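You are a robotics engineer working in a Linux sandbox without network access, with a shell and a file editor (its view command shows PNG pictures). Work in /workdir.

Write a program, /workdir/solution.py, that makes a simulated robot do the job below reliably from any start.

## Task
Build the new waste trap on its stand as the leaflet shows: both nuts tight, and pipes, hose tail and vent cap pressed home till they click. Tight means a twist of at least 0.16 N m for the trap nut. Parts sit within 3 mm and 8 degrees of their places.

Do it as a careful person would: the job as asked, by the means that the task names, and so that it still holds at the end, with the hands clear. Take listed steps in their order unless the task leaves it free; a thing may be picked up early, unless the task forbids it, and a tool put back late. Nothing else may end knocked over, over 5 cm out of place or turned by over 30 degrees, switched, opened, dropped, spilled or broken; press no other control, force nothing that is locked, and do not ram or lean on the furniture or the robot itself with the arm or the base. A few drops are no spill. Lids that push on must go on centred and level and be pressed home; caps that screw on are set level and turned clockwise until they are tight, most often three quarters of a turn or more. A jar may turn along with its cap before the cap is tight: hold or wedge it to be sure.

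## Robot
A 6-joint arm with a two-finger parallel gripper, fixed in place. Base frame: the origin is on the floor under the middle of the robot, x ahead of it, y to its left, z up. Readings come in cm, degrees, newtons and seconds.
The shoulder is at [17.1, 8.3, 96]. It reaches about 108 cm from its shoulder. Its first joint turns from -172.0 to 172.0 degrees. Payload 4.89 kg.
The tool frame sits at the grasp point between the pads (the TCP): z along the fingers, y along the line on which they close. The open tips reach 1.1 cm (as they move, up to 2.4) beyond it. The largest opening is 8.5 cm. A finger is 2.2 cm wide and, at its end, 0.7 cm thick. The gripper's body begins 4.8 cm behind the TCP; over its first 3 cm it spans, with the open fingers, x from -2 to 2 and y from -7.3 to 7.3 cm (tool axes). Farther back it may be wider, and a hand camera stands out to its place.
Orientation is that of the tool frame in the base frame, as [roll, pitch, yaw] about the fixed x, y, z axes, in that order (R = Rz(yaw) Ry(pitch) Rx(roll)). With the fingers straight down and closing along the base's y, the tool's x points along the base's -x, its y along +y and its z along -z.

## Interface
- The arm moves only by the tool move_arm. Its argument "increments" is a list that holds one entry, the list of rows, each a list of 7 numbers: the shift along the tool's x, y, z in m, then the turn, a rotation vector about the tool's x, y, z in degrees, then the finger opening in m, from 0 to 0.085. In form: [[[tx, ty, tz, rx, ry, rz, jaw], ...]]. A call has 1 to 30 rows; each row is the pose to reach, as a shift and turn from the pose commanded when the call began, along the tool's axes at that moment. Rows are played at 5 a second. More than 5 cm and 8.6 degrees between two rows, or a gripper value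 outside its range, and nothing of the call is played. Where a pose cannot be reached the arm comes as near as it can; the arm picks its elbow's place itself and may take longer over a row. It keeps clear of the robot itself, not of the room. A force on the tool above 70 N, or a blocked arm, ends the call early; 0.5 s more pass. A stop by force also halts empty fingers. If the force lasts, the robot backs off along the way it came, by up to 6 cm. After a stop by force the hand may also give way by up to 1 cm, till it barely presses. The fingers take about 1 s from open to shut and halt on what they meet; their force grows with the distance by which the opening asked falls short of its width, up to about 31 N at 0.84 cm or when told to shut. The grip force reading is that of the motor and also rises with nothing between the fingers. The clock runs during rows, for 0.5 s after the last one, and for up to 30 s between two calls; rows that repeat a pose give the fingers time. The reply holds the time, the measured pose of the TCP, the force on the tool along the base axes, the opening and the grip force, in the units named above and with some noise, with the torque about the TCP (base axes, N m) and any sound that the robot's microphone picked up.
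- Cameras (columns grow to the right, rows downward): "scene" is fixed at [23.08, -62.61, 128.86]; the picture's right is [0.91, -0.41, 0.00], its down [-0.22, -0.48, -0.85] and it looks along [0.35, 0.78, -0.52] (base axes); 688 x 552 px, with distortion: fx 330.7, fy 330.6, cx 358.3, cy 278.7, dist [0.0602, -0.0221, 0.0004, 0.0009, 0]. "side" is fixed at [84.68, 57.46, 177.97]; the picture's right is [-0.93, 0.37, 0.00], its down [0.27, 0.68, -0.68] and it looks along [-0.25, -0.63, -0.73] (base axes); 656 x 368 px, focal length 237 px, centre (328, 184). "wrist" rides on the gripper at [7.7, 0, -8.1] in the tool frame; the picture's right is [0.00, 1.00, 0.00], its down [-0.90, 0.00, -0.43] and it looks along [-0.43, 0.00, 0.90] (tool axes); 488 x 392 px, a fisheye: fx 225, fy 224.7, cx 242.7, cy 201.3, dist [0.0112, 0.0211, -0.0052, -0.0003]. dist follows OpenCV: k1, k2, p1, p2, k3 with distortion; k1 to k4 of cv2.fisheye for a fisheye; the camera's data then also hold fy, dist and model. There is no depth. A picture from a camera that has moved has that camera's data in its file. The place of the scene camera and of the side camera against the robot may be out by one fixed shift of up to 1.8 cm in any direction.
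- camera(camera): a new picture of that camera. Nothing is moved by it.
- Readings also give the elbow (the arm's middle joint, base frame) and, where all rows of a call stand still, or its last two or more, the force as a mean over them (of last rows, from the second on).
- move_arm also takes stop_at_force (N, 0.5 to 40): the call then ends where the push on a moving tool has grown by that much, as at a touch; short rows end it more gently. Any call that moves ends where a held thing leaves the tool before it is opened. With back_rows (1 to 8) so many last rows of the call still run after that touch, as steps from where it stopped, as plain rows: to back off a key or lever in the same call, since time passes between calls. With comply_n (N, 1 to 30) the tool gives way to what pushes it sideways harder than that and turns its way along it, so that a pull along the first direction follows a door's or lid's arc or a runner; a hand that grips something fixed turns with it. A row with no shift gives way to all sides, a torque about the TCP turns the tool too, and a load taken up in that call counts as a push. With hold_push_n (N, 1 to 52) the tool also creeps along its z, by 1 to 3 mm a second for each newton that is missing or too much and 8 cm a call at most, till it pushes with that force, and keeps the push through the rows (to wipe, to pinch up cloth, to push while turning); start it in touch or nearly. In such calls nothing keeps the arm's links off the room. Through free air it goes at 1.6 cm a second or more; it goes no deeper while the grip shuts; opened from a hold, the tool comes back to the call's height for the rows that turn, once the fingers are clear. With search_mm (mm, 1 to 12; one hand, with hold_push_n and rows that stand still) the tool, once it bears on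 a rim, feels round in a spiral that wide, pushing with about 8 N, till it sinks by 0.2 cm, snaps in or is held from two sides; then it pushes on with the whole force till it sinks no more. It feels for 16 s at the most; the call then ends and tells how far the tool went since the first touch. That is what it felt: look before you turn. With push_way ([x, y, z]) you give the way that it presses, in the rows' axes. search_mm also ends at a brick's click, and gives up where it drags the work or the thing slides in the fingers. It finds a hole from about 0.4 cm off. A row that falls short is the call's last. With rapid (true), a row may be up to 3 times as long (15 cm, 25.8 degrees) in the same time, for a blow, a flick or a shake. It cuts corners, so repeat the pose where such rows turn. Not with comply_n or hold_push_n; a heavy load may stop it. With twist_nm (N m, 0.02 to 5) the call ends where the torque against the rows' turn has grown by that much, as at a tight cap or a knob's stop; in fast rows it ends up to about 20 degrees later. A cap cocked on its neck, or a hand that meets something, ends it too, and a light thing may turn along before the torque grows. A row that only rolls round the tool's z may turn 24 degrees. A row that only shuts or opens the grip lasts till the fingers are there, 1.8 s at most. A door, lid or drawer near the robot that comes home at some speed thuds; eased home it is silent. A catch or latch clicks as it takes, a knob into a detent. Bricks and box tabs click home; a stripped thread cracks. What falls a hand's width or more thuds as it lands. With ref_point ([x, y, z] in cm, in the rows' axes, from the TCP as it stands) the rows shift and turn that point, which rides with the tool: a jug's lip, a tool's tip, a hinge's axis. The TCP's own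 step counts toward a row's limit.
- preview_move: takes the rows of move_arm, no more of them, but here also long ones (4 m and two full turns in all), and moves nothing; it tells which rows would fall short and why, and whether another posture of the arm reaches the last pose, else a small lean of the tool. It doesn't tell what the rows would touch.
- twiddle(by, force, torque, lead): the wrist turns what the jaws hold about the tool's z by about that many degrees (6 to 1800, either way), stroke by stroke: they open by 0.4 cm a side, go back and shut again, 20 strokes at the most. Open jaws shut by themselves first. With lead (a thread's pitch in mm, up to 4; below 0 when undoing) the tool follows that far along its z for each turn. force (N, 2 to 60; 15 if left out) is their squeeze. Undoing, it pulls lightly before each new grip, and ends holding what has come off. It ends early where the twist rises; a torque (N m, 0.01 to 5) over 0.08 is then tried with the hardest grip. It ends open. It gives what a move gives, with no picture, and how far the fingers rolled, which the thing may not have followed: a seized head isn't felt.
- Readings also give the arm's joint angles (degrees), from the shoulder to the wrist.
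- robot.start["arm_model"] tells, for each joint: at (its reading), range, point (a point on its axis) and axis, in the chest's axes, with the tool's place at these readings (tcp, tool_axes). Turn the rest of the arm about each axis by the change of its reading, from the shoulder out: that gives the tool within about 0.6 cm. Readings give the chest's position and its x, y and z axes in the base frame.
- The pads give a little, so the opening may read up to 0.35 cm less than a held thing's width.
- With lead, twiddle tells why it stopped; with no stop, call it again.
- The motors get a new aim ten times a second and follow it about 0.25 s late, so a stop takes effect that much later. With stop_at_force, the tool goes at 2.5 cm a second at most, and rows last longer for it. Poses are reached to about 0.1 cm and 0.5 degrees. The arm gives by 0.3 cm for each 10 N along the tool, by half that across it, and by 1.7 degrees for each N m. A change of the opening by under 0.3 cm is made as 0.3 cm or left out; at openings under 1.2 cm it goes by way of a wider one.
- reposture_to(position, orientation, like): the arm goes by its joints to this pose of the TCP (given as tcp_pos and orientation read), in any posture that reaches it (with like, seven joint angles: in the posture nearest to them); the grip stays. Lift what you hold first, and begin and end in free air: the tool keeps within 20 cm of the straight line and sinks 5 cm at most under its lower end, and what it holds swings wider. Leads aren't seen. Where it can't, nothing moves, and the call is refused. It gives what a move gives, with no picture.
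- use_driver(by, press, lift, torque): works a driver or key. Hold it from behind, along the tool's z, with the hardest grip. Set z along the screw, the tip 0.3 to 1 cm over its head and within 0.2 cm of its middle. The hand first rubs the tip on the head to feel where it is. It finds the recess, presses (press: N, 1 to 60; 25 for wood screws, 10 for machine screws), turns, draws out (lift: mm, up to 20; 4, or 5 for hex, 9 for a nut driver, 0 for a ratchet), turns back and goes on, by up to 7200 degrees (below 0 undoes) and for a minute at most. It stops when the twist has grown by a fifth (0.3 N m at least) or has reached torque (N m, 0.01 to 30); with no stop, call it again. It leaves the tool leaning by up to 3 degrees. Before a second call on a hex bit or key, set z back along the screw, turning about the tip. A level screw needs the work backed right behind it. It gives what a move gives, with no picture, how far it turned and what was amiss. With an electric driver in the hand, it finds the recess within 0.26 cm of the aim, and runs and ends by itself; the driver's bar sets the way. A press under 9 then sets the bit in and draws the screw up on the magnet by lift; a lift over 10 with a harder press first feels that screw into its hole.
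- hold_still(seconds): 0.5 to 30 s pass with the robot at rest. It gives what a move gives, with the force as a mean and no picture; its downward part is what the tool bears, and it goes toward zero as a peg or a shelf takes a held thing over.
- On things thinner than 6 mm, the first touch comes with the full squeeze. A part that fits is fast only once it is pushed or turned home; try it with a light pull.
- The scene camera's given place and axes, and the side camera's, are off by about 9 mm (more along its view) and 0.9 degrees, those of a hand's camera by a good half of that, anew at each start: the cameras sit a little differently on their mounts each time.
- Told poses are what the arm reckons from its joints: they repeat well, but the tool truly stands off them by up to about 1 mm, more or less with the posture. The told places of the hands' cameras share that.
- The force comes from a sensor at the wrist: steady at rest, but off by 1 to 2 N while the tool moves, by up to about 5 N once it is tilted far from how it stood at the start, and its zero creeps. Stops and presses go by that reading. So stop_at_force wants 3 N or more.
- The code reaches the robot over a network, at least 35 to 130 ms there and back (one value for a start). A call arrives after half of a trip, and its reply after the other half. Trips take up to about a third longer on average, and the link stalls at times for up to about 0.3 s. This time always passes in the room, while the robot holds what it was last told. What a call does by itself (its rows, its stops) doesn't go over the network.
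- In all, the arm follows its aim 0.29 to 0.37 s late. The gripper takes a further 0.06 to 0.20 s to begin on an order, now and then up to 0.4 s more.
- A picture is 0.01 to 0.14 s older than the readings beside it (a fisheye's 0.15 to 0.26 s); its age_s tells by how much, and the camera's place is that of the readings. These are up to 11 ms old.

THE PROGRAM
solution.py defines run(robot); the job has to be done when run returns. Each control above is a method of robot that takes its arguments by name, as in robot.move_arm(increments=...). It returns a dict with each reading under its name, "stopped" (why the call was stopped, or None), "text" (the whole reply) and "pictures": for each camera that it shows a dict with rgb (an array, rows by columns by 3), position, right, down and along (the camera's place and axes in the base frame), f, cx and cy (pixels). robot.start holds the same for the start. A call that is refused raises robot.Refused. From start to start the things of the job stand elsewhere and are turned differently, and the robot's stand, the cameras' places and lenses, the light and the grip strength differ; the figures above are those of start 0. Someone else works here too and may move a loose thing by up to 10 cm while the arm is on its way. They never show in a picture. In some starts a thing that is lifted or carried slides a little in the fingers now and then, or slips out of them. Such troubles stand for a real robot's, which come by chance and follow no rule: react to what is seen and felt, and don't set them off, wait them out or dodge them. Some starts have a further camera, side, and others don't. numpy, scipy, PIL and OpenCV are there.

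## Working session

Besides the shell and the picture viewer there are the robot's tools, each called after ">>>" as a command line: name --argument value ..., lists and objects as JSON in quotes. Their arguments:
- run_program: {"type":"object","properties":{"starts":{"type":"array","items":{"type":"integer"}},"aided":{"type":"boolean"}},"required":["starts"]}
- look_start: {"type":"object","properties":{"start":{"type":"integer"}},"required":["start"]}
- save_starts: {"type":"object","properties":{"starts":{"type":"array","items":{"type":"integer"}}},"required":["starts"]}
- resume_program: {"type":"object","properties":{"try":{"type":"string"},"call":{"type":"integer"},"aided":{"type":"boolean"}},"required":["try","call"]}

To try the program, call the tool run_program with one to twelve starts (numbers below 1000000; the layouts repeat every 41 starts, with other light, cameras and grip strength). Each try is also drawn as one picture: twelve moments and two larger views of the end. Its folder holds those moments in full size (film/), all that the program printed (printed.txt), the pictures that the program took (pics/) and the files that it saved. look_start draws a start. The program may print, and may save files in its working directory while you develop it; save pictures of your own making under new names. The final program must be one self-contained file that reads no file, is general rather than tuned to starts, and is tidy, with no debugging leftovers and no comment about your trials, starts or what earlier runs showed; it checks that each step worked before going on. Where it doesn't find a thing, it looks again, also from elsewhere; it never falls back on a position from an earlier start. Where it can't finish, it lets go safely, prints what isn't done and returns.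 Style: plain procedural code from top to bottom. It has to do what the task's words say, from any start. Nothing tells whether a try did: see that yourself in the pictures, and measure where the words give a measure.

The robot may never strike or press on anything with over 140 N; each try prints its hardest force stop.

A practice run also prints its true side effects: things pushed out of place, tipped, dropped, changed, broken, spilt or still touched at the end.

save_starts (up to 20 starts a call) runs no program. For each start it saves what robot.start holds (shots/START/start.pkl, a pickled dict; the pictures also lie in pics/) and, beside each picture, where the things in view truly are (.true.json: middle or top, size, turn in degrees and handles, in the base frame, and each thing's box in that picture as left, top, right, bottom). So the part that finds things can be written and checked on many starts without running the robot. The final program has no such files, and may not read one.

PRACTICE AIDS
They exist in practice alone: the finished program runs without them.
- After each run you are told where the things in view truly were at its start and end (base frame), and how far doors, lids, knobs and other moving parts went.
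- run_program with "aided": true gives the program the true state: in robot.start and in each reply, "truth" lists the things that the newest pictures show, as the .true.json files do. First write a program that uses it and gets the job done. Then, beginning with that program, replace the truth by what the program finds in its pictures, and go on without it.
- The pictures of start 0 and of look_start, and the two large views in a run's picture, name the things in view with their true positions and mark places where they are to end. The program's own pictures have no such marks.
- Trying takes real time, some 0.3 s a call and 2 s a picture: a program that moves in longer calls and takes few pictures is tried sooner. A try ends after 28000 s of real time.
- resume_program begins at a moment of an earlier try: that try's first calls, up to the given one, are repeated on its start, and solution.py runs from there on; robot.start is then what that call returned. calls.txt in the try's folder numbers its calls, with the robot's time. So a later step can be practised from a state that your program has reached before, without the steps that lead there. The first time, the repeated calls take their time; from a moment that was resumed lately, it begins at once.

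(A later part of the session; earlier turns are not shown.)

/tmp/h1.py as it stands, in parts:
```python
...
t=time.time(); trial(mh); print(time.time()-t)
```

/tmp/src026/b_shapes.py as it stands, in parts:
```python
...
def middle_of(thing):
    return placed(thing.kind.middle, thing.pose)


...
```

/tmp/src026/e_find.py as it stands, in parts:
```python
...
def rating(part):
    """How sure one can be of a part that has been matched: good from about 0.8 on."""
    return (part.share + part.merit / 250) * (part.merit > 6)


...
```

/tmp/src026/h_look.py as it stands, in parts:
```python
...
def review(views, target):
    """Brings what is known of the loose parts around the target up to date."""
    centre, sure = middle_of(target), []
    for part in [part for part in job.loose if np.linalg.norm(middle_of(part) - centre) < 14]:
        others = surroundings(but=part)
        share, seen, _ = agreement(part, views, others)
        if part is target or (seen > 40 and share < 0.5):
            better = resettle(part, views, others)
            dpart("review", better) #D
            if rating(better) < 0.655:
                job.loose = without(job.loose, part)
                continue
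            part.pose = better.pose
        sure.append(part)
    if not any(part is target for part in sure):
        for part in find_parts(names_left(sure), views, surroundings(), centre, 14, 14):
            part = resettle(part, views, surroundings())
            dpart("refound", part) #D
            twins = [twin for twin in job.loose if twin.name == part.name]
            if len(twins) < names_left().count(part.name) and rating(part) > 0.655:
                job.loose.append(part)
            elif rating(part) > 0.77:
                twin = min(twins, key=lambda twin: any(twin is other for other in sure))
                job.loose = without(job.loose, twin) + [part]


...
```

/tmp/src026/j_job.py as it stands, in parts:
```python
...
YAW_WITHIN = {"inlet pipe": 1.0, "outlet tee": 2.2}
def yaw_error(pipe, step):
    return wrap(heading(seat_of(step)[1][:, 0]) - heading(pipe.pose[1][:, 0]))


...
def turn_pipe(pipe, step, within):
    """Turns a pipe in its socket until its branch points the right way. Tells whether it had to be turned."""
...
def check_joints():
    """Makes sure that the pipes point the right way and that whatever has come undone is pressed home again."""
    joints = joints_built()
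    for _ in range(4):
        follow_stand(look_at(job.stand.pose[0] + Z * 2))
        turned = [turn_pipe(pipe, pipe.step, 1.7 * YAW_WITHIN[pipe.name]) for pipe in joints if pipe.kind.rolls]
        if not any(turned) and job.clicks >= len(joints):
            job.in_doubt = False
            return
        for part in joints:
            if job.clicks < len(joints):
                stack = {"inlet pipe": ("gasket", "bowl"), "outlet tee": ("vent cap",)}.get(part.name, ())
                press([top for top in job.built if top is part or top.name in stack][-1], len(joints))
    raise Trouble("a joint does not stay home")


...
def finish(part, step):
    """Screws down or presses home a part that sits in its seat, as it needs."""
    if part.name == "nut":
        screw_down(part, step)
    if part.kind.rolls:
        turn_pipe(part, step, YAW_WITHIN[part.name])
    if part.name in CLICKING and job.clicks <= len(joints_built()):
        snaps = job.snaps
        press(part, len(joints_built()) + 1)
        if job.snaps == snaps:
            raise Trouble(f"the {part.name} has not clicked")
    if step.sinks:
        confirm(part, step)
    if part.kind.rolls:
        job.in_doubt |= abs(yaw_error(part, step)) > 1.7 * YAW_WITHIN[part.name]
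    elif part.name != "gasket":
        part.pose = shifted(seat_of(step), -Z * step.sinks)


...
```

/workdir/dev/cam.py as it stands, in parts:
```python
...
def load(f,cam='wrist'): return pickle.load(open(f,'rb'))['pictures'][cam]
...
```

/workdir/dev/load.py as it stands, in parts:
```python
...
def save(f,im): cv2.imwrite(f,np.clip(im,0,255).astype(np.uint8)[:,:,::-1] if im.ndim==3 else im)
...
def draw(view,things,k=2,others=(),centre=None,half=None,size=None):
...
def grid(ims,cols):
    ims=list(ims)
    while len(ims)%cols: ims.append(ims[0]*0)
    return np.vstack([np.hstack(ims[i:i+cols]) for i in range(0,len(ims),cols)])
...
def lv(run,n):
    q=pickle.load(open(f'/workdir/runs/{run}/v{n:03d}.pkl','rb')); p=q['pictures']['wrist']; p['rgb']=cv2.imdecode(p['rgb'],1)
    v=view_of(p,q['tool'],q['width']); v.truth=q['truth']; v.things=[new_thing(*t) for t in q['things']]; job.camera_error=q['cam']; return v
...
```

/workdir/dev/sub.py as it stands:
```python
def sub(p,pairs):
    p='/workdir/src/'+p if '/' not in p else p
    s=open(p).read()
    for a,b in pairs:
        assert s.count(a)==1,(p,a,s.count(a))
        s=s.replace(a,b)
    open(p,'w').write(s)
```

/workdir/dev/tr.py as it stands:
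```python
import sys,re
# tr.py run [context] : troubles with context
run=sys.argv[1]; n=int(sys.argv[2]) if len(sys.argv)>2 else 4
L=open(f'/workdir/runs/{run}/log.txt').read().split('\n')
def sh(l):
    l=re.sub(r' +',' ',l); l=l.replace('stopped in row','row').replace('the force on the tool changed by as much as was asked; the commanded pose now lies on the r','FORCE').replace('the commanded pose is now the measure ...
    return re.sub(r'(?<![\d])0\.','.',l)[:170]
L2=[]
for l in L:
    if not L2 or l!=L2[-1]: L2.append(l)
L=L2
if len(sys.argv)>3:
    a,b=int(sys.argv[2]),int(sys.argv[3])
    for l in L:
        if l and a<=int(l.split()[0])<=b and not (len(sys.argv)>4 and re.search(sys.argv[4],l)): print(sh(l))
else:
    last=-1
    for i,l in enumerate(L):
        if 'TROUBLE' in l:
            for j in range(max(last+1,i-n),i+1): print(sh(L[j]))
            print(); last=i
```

>>> run_program --starts '[218,200,201,202,203,204,205,206,207,209,210,211]' --aided false

```text
start 218: the program ran to its end; ended at 1134 s after 618 calls; force stops 0; side effects: none; picture: runs/026_start218/film.png
truly, at the start (base frame, cm): red seal middle [73.1, 15.6, 76.5], turned -90.0 degrees; red seal middle [73.1, 6.4, 76.5], turned -90.0 degrees; waste gasket middle [73.1, 34.5, 76.5], turned -90.0 degrees; waste bowl middle [88.5, 44.6, 77.5], turned -90.0 degrees; basket strainer middle [73.1, 44.8, 77.0], turned -144.0 degrees; blue check valve middle [66.4, 14.0, 74.6], turned 97.0 degrees; yellow vent float middle [96.6, -18.6, 76.3], turned 163.0 degrees; trap nut middle [68.4, 22.9, 76.1], turned 14.0 degrees; trap nut middle [80.6, -9.8, 76.1], turned -117.0 degrees; inlet pipe middle [92.2, 35.5, 77.3], turned 152.0 degrees; hose tail middle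 [90.9, -23.0, 76.6], turned -153.0 degrees; outlet tee middle [82.3, -25.9, 77.1], turned -108.0 degrees; vent cap middle [70.2, -1.6, 76.6], turned 94.0 degrees
truly, at the end (base frame, cm): red seal middle [88.2, 15.6, 86.1], turned -89.0 degrees; red seal middle [88.1, 6.4, 86.1], turned -90.0 degrees; waste gasket middle [88.2, 15.6, 92.3], turned -95.0 degrees; waste bowl middle [88.2, 15.6, 92.9], turned -89.0 degrees; basket strainer middle [88.2, 15.6, 94.9], turned -98.0 degrees; yellow vent float middle [88.1, 6.4, 93.7], turned 161.0 degrees; trap nut middle [88.1, 15.6, 86.0], turned 21.0 degrees; trap nut middle [88.1, 6.4, 86.0], turned -111.0 degrees; inlet pipe middle [88.1, 18.0, 87.6], turned -90.0 degrees; hose tail middle [88.1, 21.8, 92.6], turned 163.0 degrees; outlet tee middle [88.1, 4.9, 88.6], turned -90.0 degrees; vent cap middle [88.1, 6.4, 94.1], turned 92.0 degrees; trap bend stand middle [88.1, 11.0, 80.6], turned -90.0 degrees; teal work board middle [82.6, 11.0, 76.2], turned -90.0 degrees; waste trap leaflet middle [110.0, 0.3, 87.3], turned -91.0 degrees
The trap is built.

start 200: the program ran to its end; ended at 1248 s after 644 calls; force stops 0; side effects: none; picture: runs/026_start200/film.png
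truly, at the start (base frame, cm): red seal middle [68.1, 5.6, 76.5], turned -90.0 degrees; red seal middle [68.1, -3.6, 76.5], turned -90.0 degrees; waste gasket middle [68.1, 24.5, 76.5], turned -90.0 degrees; waste bowl middle [95.7, 32.5, 76.5], turned -152.0 degrees; basket strainer middle [73.9, 33.6, 77.0], turned -84.0 degrees; blue check valve middle [80.0, -29.0, 76.4], turned 139.0 degrees; yellow vent float middle [87.6, -12.2, 76.3], turned -136.0 degrees; trap nut middle [63.4, 16.5, 76.1], turned 147.0 degrees; trap nut middle [62.4, -11.3, 75.9], turned -9.0 degrees; inlet pipe middle [84.6, 20.5, 79.4], turned -90.0 degrees; hose tail middle [84.9, -26.3, 76.5], turned 93.0 degrees; outlet tee middle [72.8, -21.2, 77.1], turned 134.0 degrees; vent cap middle [82.1, -37.8, 76.6], turned 72.0 degrees
truly, at the end (base frame, cm): waste gasket middle [83.1, 5.6, 92.3], turned -92.0 degrees; waste bowl middle [83.1, 5.6, 92.8], turned -139.0 degrees; basket strainer middle [83.2, 5.5, 94.9], turned -85.0 degrees; trap nut middle [83.1, 5.6, 86.0], turned 154.0 degrees; trap nut middle [83.1, -3.6, 86.0], turned 3.0 degrees; inlet pipe middle [83.2, 7.9, 87.6], turned -91.0 degrees; hose tail middle [83.2, 11.8, 92.6], turned -64.0 degrees; outlet tee middle [83.1, -5.2, 88.6], turned -90.0 degrees; vent cap middle [83.1, -3.6, 94.1], turned 68.0 degrees; trap bend stand middle [83.1, 1.0, 80.6], turned -90.0 degrees; teal work board middle [77.6, 1.0, 76.2], turned -90.0 degrees
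Trying again: the nut slipped out of the fingers.
Trying again: the fingers met something on their way in.
The trap is built.

start 201: the program ran to its end; ended at 1136 s after 598 calls; force stops 0; side effects: none; picture: runs/026_start201/film.png
truly, at the start (base frame, cm): red seal middle [68.1, 5.6, 76.5], turned -90.0 degrees; red seal middle [68.1, -3.6, 76.5], turned -90.0 degrees; waste gasket middle [68.1, 24.5, 76.5], turned -90.0 degrees; waste bowl middle [83.6, 34.5, 77.4], turned -90.0 degrees; basket strainer middle [68.4, 33.1, 77.0], turned -145.0 degrees; blue check valve middle [87.4, -27.1, 76.4], turned 11.0 degrees; yellow vent float middle [74.7, 3.0, 76.3], turned -92.0 degrees; trap nut middle [68.1, 15.3, 76.1], turned -90.0 degrees; trap nut middle [65.0, -12.4, 76.1], turned 24.0 degrees; inlet pipe middle [87.2, 21.4, 76.8], turned 81.0 degrees; hose tail middle [61.7, -35.4, 75.9], turned -151.0 degrees; outlet tee middle [78.5, -16.2, 77.1], turned 169.0 degrees; vent cap middle [93.6, -27.6, 76.1], turned 55.0 degrees; teal work board middle [77.6, 1.0, 76.2], turned -90.0 degrees; trap bend stand middle [83.1, 1.0, 80.6], turned -90.0 degrees
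truly, at the end (base frame, cm): waste gasket middle [83.1, 5.6, 92.3], turned -92.0 degrees; waste bowl middle [83.1, 5.6, 92.8], turned -90.0 degrees; basket strainer middle [83.0, 5.6, 94.9], turned -145.0 degrees; trap nut middle [83.1, 5.6, 86.0], turned -79.0 degrees; trap nut middle [83.1, -3.6, 86.0], turned 29.0 degrees; inlet pipe middle [83.1, 8.0, 87.6], turned -90.0 degrees; hose tail middle [83.1, 11.8, 92.6], turned 119.0 degrees; outlet tee middle [83.1, -5.1, 88.6], turned -89.0 degrees; vent cap middle [83.1, -3.6, 94.1], turned 73.0 degrees; trap bend stand middle [83.1, 1.0, 80.6], turned -90.0 degrees; teal work board middle [77.6, 1.0, 76.2], turned -90.0 degrees
The trap is built.

start 202: the program ran to its end; ended at 1091 s after 581 calls; force stops 0; side effects: none; picture: runs/026_start202/film.png
truly, at the start (base frame, cm): red seal middle [68.1, 5.6, 76.5], turned -90.0 degrees; red seal middle [68.1, -3.6, 76.5], turned -90.0 degrees; waste gasket middle [68.1, 24.5, 76.5], turned -90.0 degrees; waste bowl middle [79.7, 32.5, 77.4], turned 111.0 degrees; basket strainer middle [66.6, 35.0, 77.0], turned -132.0 degrees; blue check valve middle [88.4, -31.1, 76.4], turned 11.0 degrees; yellow vent float middle [73.3, -2.8, 76.3], turned -77.0 degrees; trap nut middle [69.6, 16.6, 76.1], turned -60.0 degrees; trap nut middle [63.9, -15.9, 76.1], turned 28.0 degrees; inlet pipe middle [81.2, 20.2, 76.8], turned 169.0 degrees; hose tail middle [79.5, -18.2, 76.5], turned 57.0 degrees; outlet tee middle [65.7, -34.0, 77.1], turned 96.0 degrees; vent cap middle [75.6, -35.6, 76.6], turned -116.0 degrees
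truly, at the end (base frame, cm): waste gasket middle [83.2, 5.6, 92.3], turned -93.0 degrees; waste bowl middle [83.2, 5.6, 92.8], turned 112.0 degrees; basket strainer middle [83.2, 5.6, 94.9], turned -133.0 degrees; trap nut middle [83.1, 5.6, 86.0], turned -54.0 degrees; trap nut middle [83.1, -3.6, 86.0], turned 34.0 degrees; inlet pipe middle [83.2, 7.9, 87.6], turned -90.0 degrees; hose tail middle [83.2, 11.8, 92.6], turned 155.0 degrees; outlet tee middle [83.1, -5.2, 88.6], turned -90.0 degrees; vent cap middle [83.1, -3.6, 94.1], turned -116.0 degrees; trap bend stand middle [83.1, 1.0, 80.6], turned -90.0 degrees; teal work board middle [77.6, 1.0, 76.2], turned -90.0 degrees
The trap is built.

start 203: the program ran to its end; ended at 1327 s after 652 calls; force stops 0; side effects: none; picture: runs/026_start203/film.png
truly, at the start (base frame, cm): red seal middle [68.1, 20.6, 76.5], turned -90.0 degrees; red seal middle [68.1, 11.4, 76.5], turned -90.0 degrees; waste gasket middle [68.1, 39.5, 76.5], turned -90.0 degrees; waste bowl middle [97.3, 48.8, 76.5], turned -33.0 degrees; basket strainer middle [74.8, 44.0, 77.0], turned 2.0 degrees; blue check valve middle [65.5, -18.5, 76.4], turned 161.0 degrees; yellow vent float middle [95.2, -0.5, 75.0], turned 94.0 degrees; trap nut middle [63.5, 31.9, 76.1], turned -107.0 degrees; trap nut middle [91.8, -19.7, 76.1], turned 42.0 degrees; inlet pipe middle [90.2, 36.7, 76.6], turned -40.0 degrees; hose tail middle [76.4, -0.7, 76.5], turned 13.0 degrees; outlet tee middle [71.3, -10.6, 77.1], turned -50.0 degrees; vent cap middle [84.4, -12.5, 76.6], turned -171.0 degrees; teal work board middle [77.6, 16.0, 76.2], turned -90.0 degrees; trap bend stand middle [83.1, 16.0, 80.6], turned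 -90.0 degrees
truly, at the end (base frame, cm): waste gasket middle [83.1, 20.5, 92.3], turned -90.0 degrees; waste bowl middle [83.1, 20.5, 92.8], turned 59.0 degrees; basket strainer middle [83.1, 20.5, 94.9], turned 2.0 degrees; trap nut middle [83.1, 20.6, 86.0], turned -101.0 degrees; trap nut middle [83.1, 11.4, 86.0], turned 48.0 degrees; inlet pipe middle [83.2, 22.9, 87.6], turned -91.0 degrees; hose tail middle [83.2, 26.8, 92.6], turned 176.0 degrees; outlet tee middle [83.1, 9.8, 88.6], turned -91.0 degrees; vent cap middle [83.1, 11.4, 94.1], turned -171.0 degrees; trap bend stand middle [83.1, 16.0, 80.6], turned -90.0 degrees; teal work board middle [77.6, 16.0, 76.2], turned -90.0 degrees
The trap is built.

start 204: the program ran to its end; ended at 1406 s after 749 calls; force stops 0; side effects: none; picture: runs/026_start204/film.png
truly, at the start (base frame, cm): red seal middle [68.1, 20.6, 76.5], turned -90.0 degrees; red seal middle [68.1, 11.4, 76.5], turned -90.0 degrees; waste gasket middle [68.1, 39.5, 76.5], turned -90.0 degrees; waste bowl middle [97.1, 50.0, 76.5], turned -20.0 degrees; basket strainer middle [65.6, 50.1, 77.0], turned 54.0 degrees; blue check valve middle [73.0, 4.0, 76.4], turned -21.0 degrees; yellow vent float middle [94.3, -21.4, 75.0], turned -90.0 degrees; trap nut middle [64.0, 31.2, 76.1], turned 66.0 degrees; trap nut middle [74.1, -3.9, 76.1], turned 154.0 degrees; inlet pipe middle [78.0, 39.8, 76.8], turned -5.0 degrees; hose tail middle [64.9, -9.5, 76.5], turned -91.0 degrees; outlet tee middle [73.2, -19.8, 77.1], turned -106.0 degrees; vent cap middle [63.4, -2.3, 76.6], turned 58.0 degrees
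truly, at the end (base frame, cm): waste gasket middle [83.1, 20.5, 92.3], turned -89.0 degrees; waste bowl middle [83.1, 20.6, 92.8], turned 32.0 degrees; basket strainer middle [83.1, 20.6, 94.9], turned 54.0 degrees; trap nut middle [83.1, 20.6, 86.0], turned 71.0 degrees; trap nut middle [83.1, 11.4, 86.0], turned 165.0 degrees; inlet pipe middle [83.1, 23.0, 87.6], turned -90.0 degrees; hose tail middle [83.1, 26.8, 92.6], turned 154.0 degrees; outlet tee middle [83.1, 9.9, 88.6], turned -91.0 degrees; vent cap middle [83.1, 11.4, 94.1], turned 58.0 degrees; trap bend stand middle [83.1, 16.0, 80.6], turned -90.0 degrees; teal work board middle [77.6, 16.0, 76.2], turned -90.0 degrees
Trying again: the nut has been moved.
The trap is built.

start 205: the program ran to its end; ended at 1243 s after 659 calls; force stops 0; side effects: none; picture: runs/026_start205/film.png
truly, at the start (base frame, cm): red seal middle [58.1, 5.6, 76.5], turned -90.0 degrees; red seal middle [58.1, -3.6, 76.5], turned -90.0 degrees; waste gasket middle [58.1, 24.5, 76.5], turned -90.0 degrees; waste bowl middle [86.7, 32.0, 76.5], turned 82.0 degrees; basket strainer middle [67.6, 36.5, 77.0], turned 170.0 degrees; blue check valve middle [81.0, -38.6, 76.4], turned -13.0 degrees; yellow vent float middle [80.6, -15.4, 76.3], turned -79.0 degrees; trap nut middle [56.1, 15.9, 76.1], turned 111.0 degrees; trap nut middle [56.0, -14.2, 76.1], turned -112.0 degrees; inlet pipe middle [70.6, 21.1, 76.8], turned 178.0 degrees; hose tail middle [68.2, -12.4, 76.5], turned -4.0 degrees; outlet tee middle [57.1, -32.5, 77.1], turned -127.0 degrees; vent cap middle [53.9, -23.1, 76.6], turned 174.0 degrees; trap bend stand middle [73.1, 1.0, 80.6], turned -90.0 degrees; teal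 work board middle [67.6, 1.0, 76.2], turned -90.0 degrees
truly, at the end (base frame, cm): red seal middle [73.2, 5.7, 86.1], turned -90.0 degrees; red seal middle [73.2, -3.5, 86.1], turned -90.0 degrees; waste gasket middle [73.1, 5.7, 92.3], turned -91.0 degrees; waste bowl middle [73.1, 5.7, 92.8], turned -164.0 degrees; basket strainer middle [73.2, 5.7, 94.9], turned 170.0 degrees; yellow vent float middle [73.2, -3.5, 93.7], turned -77.0 degrees; trap nut middle [73.2, 5.7, 86.0], turned 118.0 degrees; trap nut middle [73.2, -3.5, 86.0], turned -104.0 degrees; inlet pipe middle [73.2, 8.1, 87.6], turned -90.0 degrees; hose tail middle [73.1, 11.9, 92.6], turned 167.0 degrees; outlet tee middle [73.1, -5.0, 88.6], turned -91.0 degrees; vent cap middle [73.2, -3.5, 94.1], turned 174.0 degrees; trap bend stand middle [73.2, 1.1, 80.6], turned -90.0 degrees; teal work board middle [67.7, 1.1, 76.2], turned -90.0 degrees; waste trap leaflet middle [95.6, -4.6, 87.3], turned -88.0 degrees
The trap is built.

start 206: the program ran to its end; ended at 1129 s after 623 calls; force stops 0; side effects: none; picture: runs/026_start206/film.png
truly, at the start (base frame, cm): red seal middle [58.1, 15.6, 76.5], turned -90.0 degrees; red seal middle [58.1, 6.4, 76.5], turned -90.0 degrees; waste gasket middle [58.1, 34.5, 76.5], turned -90.0 degrees; waste bowl middle [59.7, 45.6, 77.4], turned -142.0 degrees; basket strainer middle [54.4, 23.7, 77.0], turned -9.0 degrees; blue check valve middle [64.9, 10.0, 76.4], turned -64.0 degrees; yellow vent float middle [74.3, -20.0, 76.3], turned -70.0 degrees; trap nut middle [83.5, 43.3, 75.8], turned -169.0 degrees; trap nut middle [82.4, -18.2, 76.1], turned -67.0 degrees; inlet pipe middle [72.5, 27.3, 76.8],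 turned -108.0 degrees; hose tail middle [67.4, -12.5, 76.5], turned 25.0 degrees; outlet tee middle [67.3, -5.3, 77.1], turned 7.0 degrees; vent cap middle [65.0, -24.7, 76.6], turned -171.0 degrees; trap bend stand middle [73.1, 11.0, 80.6], turned -90.0 degrees; teal work board middle [67.6, 11.0, 76.2], turned -90.0 degrees
truly, at the end (base frame, cm): red seal middle [73.2, 15.6, 86.1], turned -92.0 degrees; red seal middle [73.2, 6.4, 86.1], turned -90.0 degrees; waste gasket middle [73.1, 15.5, 92.3], turned -92.0 degrees; waste bowl middle [73.2, 15.5, 92.8], turned -142.0 degrees; basket strainer middle [73.2, 15.5, 94.9], turned -9.0 degrees; trap nut middle [73.2, 15.5, 86.0], turned 175.0 degrees; trap nut middle [73.1, 6.3, 86.0], turned -55.0 degrees; inlet pipe middle [73.2, 17.9, 87.6], turned -91.0 degrees; hose tail middle [73.2, 21.7, 92.6], turned -45.0 degrees; outlet tee middle [73.1, 4.8, 88.6], turned -89.0 degrees; vent cap middle [73.1, 6.3, 94.1], turned -171.0 degrees; trap bend stand middle [73.1, 10.9, 80.6], turned -90.0 degrees; teal work board middle [67.6, 11.0, 76.2], turned -90.0 degrees
Trying again: the nut has been moved.
The trap is built.

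start 207: the program ran to its end; ended at 1189 s after 629 calls; force stops 0; side effects: none; picture: runs/026_start207/film.png
truly, at the start (base frame, cm): red seal middle [63.1, 0.6, 76.5], turned -90.0 degrees; red seal middle [63.1, -8.6, 76.5], turned -90.0 degrees; waste gasket middle [63.1, 19.5, 76.5], turned -90.0 degrees; waste bowl middle [85.1, 30.9, 77.4], turned -160.0 degrees; basket strainer middle [70.9, 26.6, 77.0], turned 18.0 degrees; blue check valve middle [64.3, -41.7, 76.4], turned -169.0 degrees; yellow vent float middle [66.3, -30.4, 76.3], turned 147.0 degrees; trap nut middle [63.7, 11.5, 76.1], turned 17.0 degrees; trap nut middle [57.6, -26.9, 76.0], turned -6.0 degrees; inlet pipe middle [79.6, 15.5, 79.4], turned -90.0 degrees; hose tail middle [81.7, -32.2, 76.5], turned 128.0 degrees; outlet tee middle [63.0, -17.8, 77.1], turned 115.0 degrees; vent cap middle [89.5, -39.0, 75.7], turned -89.0 degrees
truly, at the end (base frame, cm): waste gasket middle [78.2, 0.6, 92.3], turned -90.0 degrees; waste bowl middle [78.2, 0.6, 92.8], turned -161.0 degrees; basket strainer middle [78.2, 0.6, 94.9], turned 28.0 degrees; trap nut middle [78.2, 0.6, 86.0], turned 25.0 degrees; trap nut middle [78.2, -8.6, 86.0], turned 8.0 degrees; inlet pipe middle [78.2, 3.0, 87.6], turned -90.0 degrees; hose tail middle [78.2, 6.8, 92.6], turned -65.0 degrees; outlet tee middle [78.2, -10.1, 88.6], turned -90.0 degrees; vent cap middle [78.2, -8.6, 94.1], turned -131.0 degrees; trap bend stand middle [78.2, -4.0, 80.6], turned -90.0 degrees; teal work board middle [72.6, -4.0, 76.2], turned -90.0 degrees
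Trying again: the fingers did not close on the strainer as they should.
The trap is built.

start 209: the program ran to its end; ended at 1110 s after 591 calls; force stops 0; side effects: none; picture: runs/026_start209/film.png
truly, at the start (base frame, cm): red seal middle [53.1, 10.6, 76.5], turned -90.0 degrees; red seal middle [53.1, 1.4, 76.5], turned -90.0 degrees; waste gasket middle [53.1, 29.5, 76.5], turned -90.0 degrees; waste bowl middle [63.1, 40.7, 77.4], turned 23.0 degrees; basket strainer middle [52.2, 40.0, 77.0], turned -164.0 degrees; blue check valve middle [47.1, 3.8, 75.4], turned 163.0 degrees; yellow vent float middle [52.7, -28.9, 76.3], turned 116.0 degrees; trap nut middle [54.6, 18.9, 76.1], turned -50.0 degrees; trap nut middle [47.6, -14.7, 76.0], turned -31.0 degrees; inlet pipe middle [63.3, 30.7, 76.8], turned -175.0 degrees; hose tail middle [56.9, -11.6, 76.5], turned -111.0 degrees; outlet tee middle [62.6, -10.3, 77.1], turned 129.0 degrees; vent cap middle [75.9, -18.5, 76.6], turned 144.0 degrees; trap bend stand middle [68.1, 6.0, 80.6], turned -90.0 degrees; teal work board middle [62.6, 6.0, 76.2], turned -90.0 degrees
truly, at the end (base frame, cm): red seal middle [68.1, 10.6, 86.1], turned -90.0 degrees; waste gasket middle [68.1, 10.6, 92.3], turned -91.0 degrees; waste bowl middle [68.1, 10.6, 92.8], turned 25.0 degrees; basket strainer middle [68.2, 10.6, 94.9], turned -164.0 degrees; trap nut middle [68.1, 10.6, 86.0], turned -42.0 degrees; trap nut middle [68.1, 1.4, 86.0], turned -19.0 degrees; inlet pipe middle [68.1, 13.0, 87.6], turned -90.0 degrees; hose tail middle [68.1, 16.8, 92.6], turned 69.0 degrees; outlet tee middle [68.1, -0.1, 88.6], turned -90.0 degrees; vent cap middle [68.2, 1.4, 94.2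], turned 144.0 degrees; trap bend stand middle [68.1, 6.0, 80.6], turned -90.0 degrees; teal work board middle [62.6, 6.0, 76.2], turned -90.0 degrees
The trap is built.

start 210: the program ran to its end; ended at 1359 s after 720 calls; force stops 0; side effects: none; picture: runs/026_start210/film.png
truly, at the start (base frame, cm): red seal middle [58.1, 10.6, 76.5], turned -90.0 degrees; red seal middle [58.1, 1.4, 76.5], turned -90.0 degrees; waste gasket middle [58.1, 29.5, 76.5], turned -90.0 degrees; waste bowl middle [81.9, 38.9, 77.4], turned -76.0 degrees; basket strainer middle [58.4, 36.7, 77.0], turned -22.0 degrees; blue check valve middle [51.2, 13.3, 74.6], turned 89.0 degrees; yellow vent float middle [55.7, -31.0, 76.3], turned -21.0 degrees; trap nut middle [56.7, 21.8, 76.1], turned 10.0 degrees; trap nut middle [53.9, -9.2, 76.1], turned 144.0 degrees; inlet pipe middle [74.0, 25.7, 76.8], turned 167.0 degrees; hose tail middle [66.3, -18.8, 76.5], turned -16.0 degrees; outlet tee middle [64.4, -24.9, 77.1], turned 146.0 degrees; vent cap middle [67.3, -12.8, 76.6], turned 13.0 degrees
truly, at the end (base frame, cm): waste gasket middle [73.0, 10.6, 92.3], turned -90.0 degrees; waste bowl middle [73.1, 10.6, 92.8], turned -77.0 degrees; basket strainer middle [73.0, 10.6, 94.9], turned -22.0 degrees; trap nut middle [73.1, 10.7, 86.0], turned 17.0 degrees; trap nut middle [73.1, 1.5, 86.0], turned 150.0 degrees; inlet pipe middle [73.0, 13.0, 87.6], turned -88.0 degrees; hose tail middle [72.9, 16.8, 92.6], turned 157.0 degrees; outlet tee middle [73.1, -0.1, 88.6], turned -90.0 degrees; vent cap middle [73.1, 1.5, 94.1], turned 13.0 degrees; trap bend stand middle [73.1, 6.1, 80.6], turned -90.0 degrees; teal work board middle [67.6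, 6.0, 76.2], turned -90.0 degrees
Trying again: it is unclear how the outlet tee lies in the fingers.
The trap is built.

start 211: the program ran to its end; ended at 1223 s after 684 calls; force stops 0; side effects: none; picture: runs/026_start211/film.png
truly, at the start (base frame, cm): red seal middle [53.1, 15.6, 76.5], turned -90.0 degrees; red seal middle [53.1, 6.4, 76.5], turned -90.0 degrees; waste gasket middle [53.1, 34.5, 76.5], turned -90.0 degrees; waste bowl middle [68.6, 44.5, 77.4], turned -90.0 degrees; basket strainer middle [58.4, 45.9, 77.0], turned -64.0 degrees; blue check valve middle [63.7, -20.8, 76.4], turned -175.0 degrees; yellow vent float middle [58.8, -5.0, 76.3], turned -179.0 degrees; trap nut middle [60.9, 34.1, 76.1], turned -26.0 degrees; trap nut middle [53.1, -3.3, 76.1], turned -90.0 degrees; inlet pipe middle [70.8, 29.4, 76.8], turned 100.0 degrees; hose tail middle [86.3, -24.6, 75.5], turned -84.0 degrees; outlet tee middle [60.3, -12.0, 77.1], turned -87.0 degrees; vent cap middle [66.0, -25.5, 76.6], turned 66.0 degrees
truly, at the end (base frame, cm): waste gasket middle [68.0, 15.6, 92.3], turned -94.0 degrees; waste bowl middle [68.1, 15.6, 92.8], turned -84.0 degrees; basket strainer middle [68.1, 15.6, 94.9], turned -65.0 degrees; trap nut middle [68.1, 15.6, 86.0], turned -18.0 degrees; trap nut middle [68.1, 6.4, 86.0], turned -83.0 degrees; inlet pipe middle [68.1, 17.9, 87.6], turned -89.0 degrees; hose tail middle [68.0, 21.8, 92.6], turned 2.0 degrees; outlet tee middle [68.1, 4.8, 88.6], turned -89.0 degrees; vent cap middle [68.1, 6.4, 94.1], turned 73.0 degrees; trap bend stand middle [68.1, 11.0, 80.6], turned -90.0 degrees; teal work board middle [62.6, 11.0, 76.2], turned -90.0 degrees
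The trap is built.
```

```bash
cd /workdir; for r in 200 204 206 207 210; do echo == $r; python3 dev/tr.py 026_start$r 5; done; grep -h " turn \|STAND" runs/026_start210/log.txt | cut -c1-120; cat dev/fin.py
```

```text
== 200
 288 v47 before grasp .70 155
 288 v47 final nut [ 62.46 -11.29 75.78] tilt 20.8 sh .73 n 431 m 46 
 294 v47 grip nut 5.72 5.65
 296 v48 held [-.02 -.01 -.02] [ .03 -1. .04] sh .66 n 111 
 299 v48 > row 5: the held thing left the tool;  heard: thud [77.61 -5.68 91.84] [-.9 .3 .1]
 301 v48 TROUBLE the nut slipped out of the fingers

 402 v63 review nut [69.24 -8.47 76.03] tilt .3 sh .70 n 233 m 63 
 402 v63 plan .20 lean 0/0 (5.72 7.22) tcp [ . -. 2.57] cam el 46
 406 v64 before grasp .60 123
 406 v64 final nut [69.26 -8.5 76.03] tilt .3 sh .70 n 355 m 55 
 410 v64 > row 9: FORCEo [69.26 -8.54 78.73] [.9 .3 2.5]
 410 v64 TROUBLE the fingers met something on their way in

== 204
 260 v44 off [-.02 -.06 -1.01] 1.10
 260 v44 ===== outlet nut call 143 real 629
 270 v46 review nut [74.16 -3.92 76.1 ] tilt .0 sh .79 n 244 m 76 
 270 v46 plan .20 lean 0/0 (5.72 7.22) tcp [-. . 2.57] cam el 46
 275 v47 before grasp .02 122
 275 v47 TROUBLE the nut has been moved

== 206
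 260 v44 off [ .01 -.03 -1.01] .48
 260 v44 ===== outlet nut call 143 real 688
 271 v46 review nut [ 82.37 -18.28 75.94] tilt 22.5 sh .77 n 215 m 40 
 271 v46 plan .36 lean 8/15 (5.72 7.22) tcp [.13 .02 2.73] cam el 31
 274 v47 before grasp .07 108
 274 v47 TROUBLE the nut has been moved

== 207
 1055 v162 review strainer [71.03 26.66 76.8 ] tilt .0 sh .87 n 118 m 97 
 1055 v162 plan .47 lean 0/0 (1.58 3.08) tcp [. . 5.25] cam el 46
 1060 v163 before grasp .88 58
 1060 v163 final strainer [71.04 26.66 76.8 ] tilt .0 sh .88 n 176 m 96 
 1065 v163 grip strainer 1.58 .00
 1065 v163 TROUBLE the fingers did not close on the strainer as they should

== 210
 658 v90 plan 3.76 lean 33/75 (2.80 4.30) tcp [-1. 1.56 10.74] cam el 59
 666 v91 before grasp .67 121
 666 v91 final outlet tee [ 64.43 -24.84 77.06] tilt 90.1 sh .82 n 477 m 62 
 672 v91 grip outlet tee 2.80 2.81
 674 v92 held [-.02 -.01 .05] [-.18 1.51 .19] sh .27 n 60 
 674 v92 TROUBLE it is unclear how the outlet tee lies in the fingers

  521 v69 turn inlet pipe m 205 yaw error 40.00 
  548 v72 turn inlet pipe m 211 yaw error -0.82 
  600 v80 turn inlet pipe m 207 yaw error -1.80 
  626 v83 turn inlet pipe m 221 yaw error 0.02 
  648 v88 turn inlet pipe m 214 yaw error 0.07 
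  797 v111 turn outlet tee m 194 yaw error 83.45 
  828 v114 turn outlet tee m 187 yaw error 0.10 
 1342 v195 turn inlet pipe m 470 yaw error -1.33 
 1354 v198 turn outlet tee m 165 yaw error -0.36 
import sys,glob,pickle,numpy as np
for d in sorted(sum((glob.glob(f'/workdir/runs/{a}*') for a in sys.argv[1:]),[])):
    T={}
    for f in sorted(glob.glob(d+'/v*.pkl'))[-5:]:
        for t in pickle.load(open(f,'rb'))['truth']: T[t['name']]=t
    if 'trap bend stand' not in T: print(d,'no truth'); continue
    s=T['trap bend stand']; out=d.split('/')[-1]+' stand %s y%.0f'%(s['centre'][:2],s['yaw'])
    for n,y in (('inlet pipe',None),('outlet tee',None),('hose tail',10.8),('vent cap',-4.6),('waste gasket',4.6),('waste bowl',4.6),('basket strainer',4.6)):
        t=T.get(n)
        if t and y is None: out+=' | %s y%.0f t%d'%(n[:5],t['yaw'],t['tilt'])
        elif t: out+=' | %s %.1f %.1f z%.1f'%(n.split()[-1][:5],t['centre'][0]-s['centre'][0],t['centre'][1]-s['centre'][1]-y,t['centre'][2])
    print(out)
```

View /workdir/runs/026_start210/film.png

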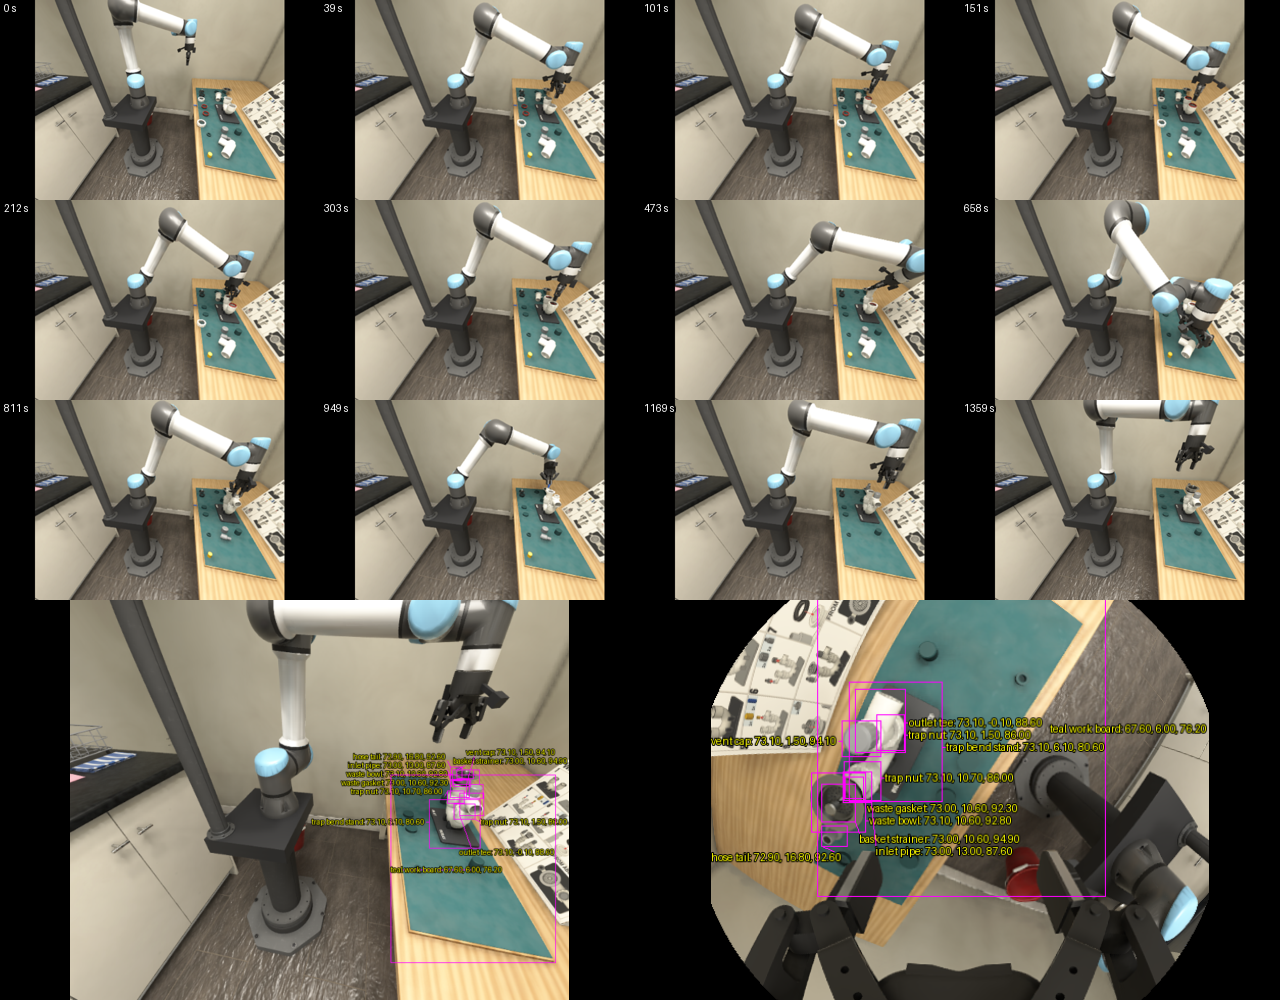

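```bash
cd /workdir && for d in runs/02[01356]_start*; do l=$(grep " turn inlet" $d/log.txt | tail -1); n=$(awk '/===== strainer/{f=1} f&&/ turn inlet/{c++} END{print c+0}' $d/log.txt); echo "${d#runs/} n$n $(echo $l | sed 's/.*yaw error//; s/ERR.*yaw/T/')"; done | awk '{printf "%s; ", $0} END{print ""}' | sed 's/_start/_/g'; python3 dev/tr.py 026_start207 1040 1130 | head -40
```

```text
020_14 n0  -0.49 T -89.0; 020_15 n1  0.87 T -91.0; 020_20 n1  0.61 T -91.0; 020_24 n1  -0.99 T -89.0; 020_28 n1  -0.29 T -90.0; 020_30 n1  0.03 T -90.0; 020_32 n1  0.79 T -91.0; 020_33 n1  0.34 T -90.0; 020_34 n1  -1.19 T -89.0; 020_36 n1  0.59 T -91.0; 020_39 n1  -0.17 T -90.0; 020_40 n0  -0.30 T -90.0; 021_11 n1  -1.13 T -89.0; 021_16 n ; 021_17 n1  1.17 T -91.0; 021_18 n1  0.66 T -91.0; 021_19 n1  0.41 T -90.0; 021_21 n1  -0.77 T -89.0; 021_22 n0  -0.28 T -90.0; 021_23 n1  -0.23 T -90.0; 021_25 n1  0.18 T -90.0; 021_27 n0  0.36 T -90.0; 021_29 n1  -0.38 T -89.0; 021_40 n1  -1.01 T -89.0; 023_113 n0 ; 023_16 n1  0.77 T -91.0; 023_22 n1  0.28 T -90.0; 023_26 n0  0.08 T -90.0; 023_31 n1  0.48 T -91.0; 023_35 n1  1.66 T -91.0; 023_37 n1  -0.25 T -90.0; 023_38 n1  1.68 T -91.0; 023_42 n1  0.04 T -90.0; 023_51 n1  -0.38 T -90.0; 023_64 n1  -0.20 T -89.0; 023_87 n1  0.63 T -90.0; 025_113 n1  -0.78 T -89.0; 025_130 n1  -0.25 T -90.0; 025_133 n1  0.84 T -91.0; 025_136 n0  -0.08 T -90.0; 025_139 n1  -0.41 T -90.0; 025_142 n1  1.54 T -91.0; 025_145 n1  -0.05 T -90.0; 025_148 n1  0.39 T -91.0; 025_151 n3  0.05 T -90.0; 025_154 n1  -0.15 T -90.0; 025_157 n1  -0.35 T -90.0; 025_160 n1  1.03 T -91.0; 026_200 n1  0.92; 026_201 n1  0.35; 026_202 n1  0.11; 026_203 n1  1.65; 026_204 n1  0.13; 026_205 n1  -0.08; 026_206 n1  0.44; 026_207 n1  -0.01; 026_209 n1  -0.05; 026_210 n1  -1.33; 026_211 n1  -0.53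; 026_218 n1  -0.40; 
 1044 v160 built .72 491.00 [78.28 -3.98 85.97] -.06
 1044 v160 inspect bowl [78.32 .65 92.74] tilt .2 sh .88 n 219 m 94 
 1044 v160 off [ .04 .05 -.01] .21
 1044 v160 ===== strainer call 556 real 2330
 1055 v162 review strainer [71.03 26.66 76.8 ] tilt .0 sh .87 n 118 m 97 
 1055 v162 plan .47 lean 0/0 (1.58 3.08) tcp [. . 5.25] cam el 46
 1060 v163 before grasp .88 58
 1060 v163 final strainer [71.04 26.66 76.8 ] tilt .0 sh .88 n 176 m 96 
 1065 v163 grip strainer 1.58 .00
 1065 v163 TROUBLE the fingers did not close on the strainer as they should
 1084 v166 review strainer [71.45 25.8 76.22] tilt 24.8 sh .15 n 186 m -0 
 1084 v166 refound strainer [75.97 23.27 76.8 ] tilt .0 sh .78 n 154 m 68 
 1102 v169 built .72 1315.00 [78.32 -3.95 85.97] -.06
 1102 v169 check bowl [78.34 .65 92.74] tilt .3 sh .80 n 264 m 73 
 1102 v169 ===== strainer call 583 real 2431
 1113 v171 review strainer [75.95 23.29 76.8 ] tilt .0 sh .90 n 116 m 93 
 1113 v171 plan .48 lean 0/0 (1.58 3.08) tcp [. . 5.25] cam el 46
 1119 v172 before grasp .82 58
 1119 v172 final strainer [75.97 23.27 76.8 ] tilt .0 sh .89 n 174 m 91 
 1124 v172 grip strainer 1.58 1.58
 1126 v173 held [.02 . .03] [ .2 -.77 . ] sh .86 n 47 
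 1130 v174 held [-.02 . -.02] [.13 .33 . ] sh .82 n 49 
 1130 v174 built .79 326.00 [78.32 -3.95 85.97] -.06
 1130 v174 aim [-.01 .04 -. ] [ .03 -. 6.25]grep: runs/021_start16/log.txt: No such file or directory
awk: fatal: cannot open file `runs/021_start16/log.txt' for reading: No such file or directory
```

```bash
cd /workdir && python3 dev/tr.py 026_start200 296 470 | head -40; cat > /tmp/a.py <<'E'
exec(open('/workdir/dev/load.py').read())
run='026_start200'
ims=[]
for n in (63,64,65,66):
    v=lv(run,n); p=[t for t in v.things if t.name=='nut']; ims.append(draw(v,p,centre=np.array([69.26,-8.5,76]),half=8,size=420))
run='026_start210'
for n in (91,92):
    v=lv(run,n); p=[t for t in v.things if t.name=='outlet tee']; ims.append(draw(v,p,centre=middle_of(p[0]),half=9,size=420))
save('/tmp/o.png',grid(ims,3))
E
python3 /tmp/a.py
```

```text
 296 v48 held [-.02 -.01 -.02] [ .03 -1. .04] sh .66 n 111 
 299 v48 > row 5: the held thing left the tool;  heard: thud [77.61 -5.68 91.84] [-.9 .3 .1]
 301 v48 TROUBLE the nut slipped out of the fingers
 320 v51 review nut [77.12 -6.12 76.8 ] tilt 158.2 sh .17 n 200 m -20 
 320 v51 refound gasket [85.2 -6.69 78.53] tilt 155.2 sh .76 n 105 m 6 
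 320 v51 refound vent cap [85.38 -7.3 77.66] tilt 22.1 sh .52 n 87 m 18 
 339 v54 built .83 845.00 [83.13 .98 85.99] -.07
 339 v54 check seal [83.16 -3.62 86.1 ] tilt .3 sh .93 n 249 m 54 
 339 v54 ===== outlet nut call 178 real 786
 350 v57 on trap nut [83.14 1.12 89.14] tilt 175.2 sh .31 n 482 m -0 
 350 v57 on trap nut [83.17 4.58 89.36] tilt 165.1 sh .36 n 487 m -0 
 350 v57 on trap nut [83.11 5.86 89. ] tilt 172.0 sh .30 n 493 m -0 
 392 v61 search check valve [ 80.02 -29. 76.41] tilt .5 sh .80 n 165 m 17 
 392 v61 search vent float [ 87.61 -12.17 76.23] tilt .4 sh .91 n 200 m 28 
 392 v61 search outlet tee [ 72.83 -21.14 77.07] tilt 89.4 sh .83 n 707 m 62 
 392 v61 search strainer [73.93 33.6 76.82] tilt .0 sh .89 n 248 m 85 
 392 v61 search hose tail [ 84.96 -26.35 76.45] tilt 90.0 sh .83 n 350 m 55 
 392 v61 search vent cap [ 82.1 -37.77 76.56] tilt .0 sh .89 n 160 m 28 
 392 v61 search bowl [95.78 32.49 76.33] tilt 59.8 sh .66 n 676 m 68 
 392 v61 search inlet pipe [84.62 20.56 79.32] tilt .0 sh .83 n 558 m 56 
 392 v61 search nut [69.3 -8.51 76.03] tilt .3 sh .78 n 448 m 82 
 392 v61 search gasket [68.17 24.52 76.37] tilt .0 sh .71 n 222 m 45 
 402 v63 review nut [69.24 -8.47 76.03] tilt .3 sh .70 n 233 m 63 
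 402 v63 plan .20 lean 0/0 (5.72 7.22) tcp [ . -. 2.57] cam el 46
 406 v64 before grasp .60 123
 406 v64 final nut [69.26 -8.5 76.03] tilt .3 sh .70 n 355 m 55 
 410 v64 > row 9: FORCEo [69.26 -8.54 78.73] [.9 .3 2.5]
 410 v64 TROUBLE the fingers met something on their way in
 425 v67 review nut [69.1 -8.48 76.04] tilt 23.4 sh .15 n 351 m -0 
 425 v67 refound nut [ 66.83 -10.36 75.98] tilt .4 sh .68 n 361 m 61 
 425 v67 refound vent cap [ 71.81 -24.06 76.93] tilt 16.9 sh .72 n 38 m 6 
 442 v70 built .80 820.00 [83.16 1.01 85.99] -.07
 442 v70 check seal [83.18 -3.59 86.09] tilt .5 sh .91 n 241 m 52 
 442 v70 ===== outlet nut call 217 real 962
 451 v72 review nut [ 66.83 -10.37 75.98] tilt .4 sh .76 n 241 m 67 
 451 v72 plan .20 lean 0/0 (5.72 7.22) tcp [ . -. 2.57] cam el 46
 455 v73 before grasp .74 121
 455 v73 final nut [ 66.83 -10.36 75.98] tilt .4 sh .75 n 362 m 69 
 461 v73 grip nut 5.72 5.71
 463 v74 held [-.01 .01 . ] [ .17 -1.38 . ] sh .68 n 94 
```

View /tmp/o.png

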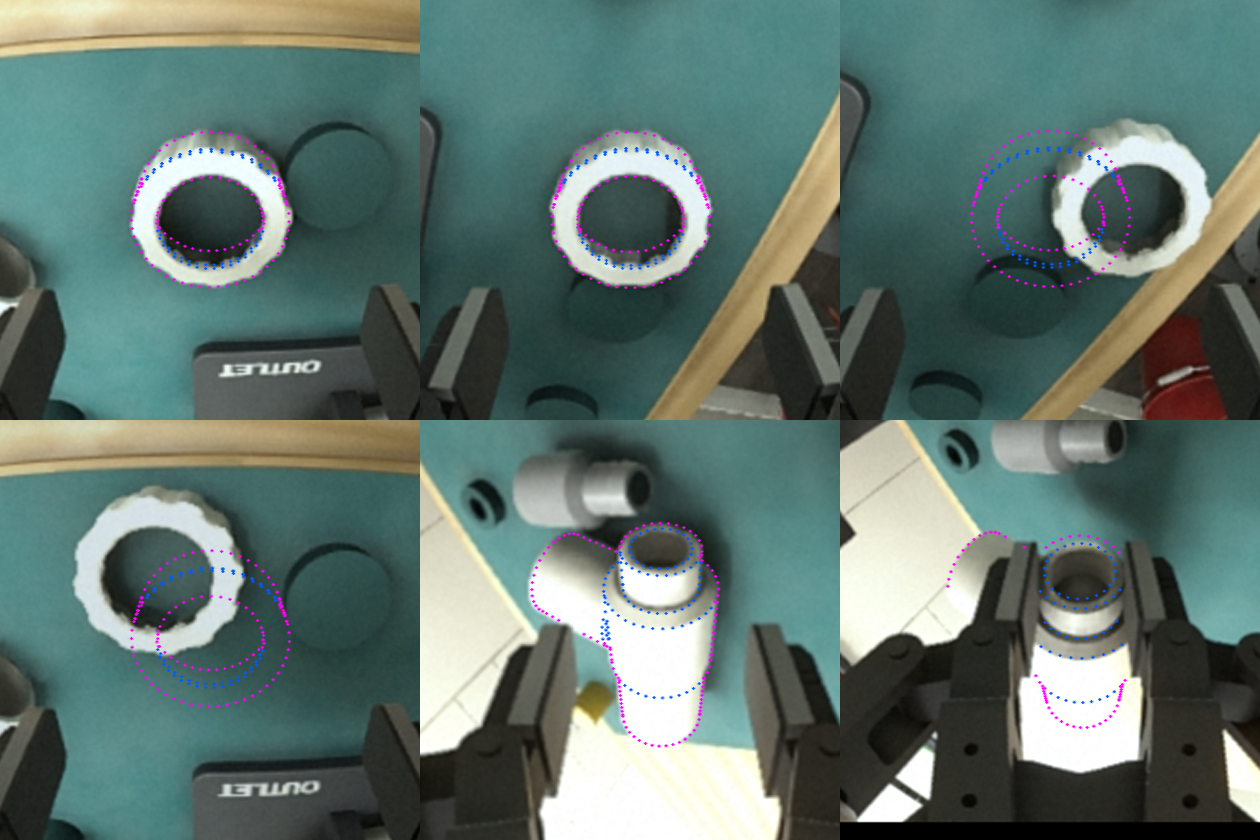

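```bash
cd /workdir && python3 - <<'E'
exec(open('/workdir/dev/sub.py').read())
sub('j_job.py',[("turn_pipe(pipe, pipe.step, 1.7 * YAW_WITHIN[pipe.name])","turn_pipe(pipe, pipe.step, 1.4 * YAW_WITHIN[pipe.name])"),
("abs(yaw_error(part, step)) > 1.7 * YAW_WITHIN","abs(yaw_error(part, step)) > 1.4 * YAW_WITHIN")])
sub('h_look.py',[("            elif rating(part) > 0.77:","            elif rating(part) > 0.77 and part.merit > 10:")])
E
sh dev/make.sh dev && rm -rf /tmp/src027 && cp -r src /tmp/src027
```

```text
1952 solution.py
```

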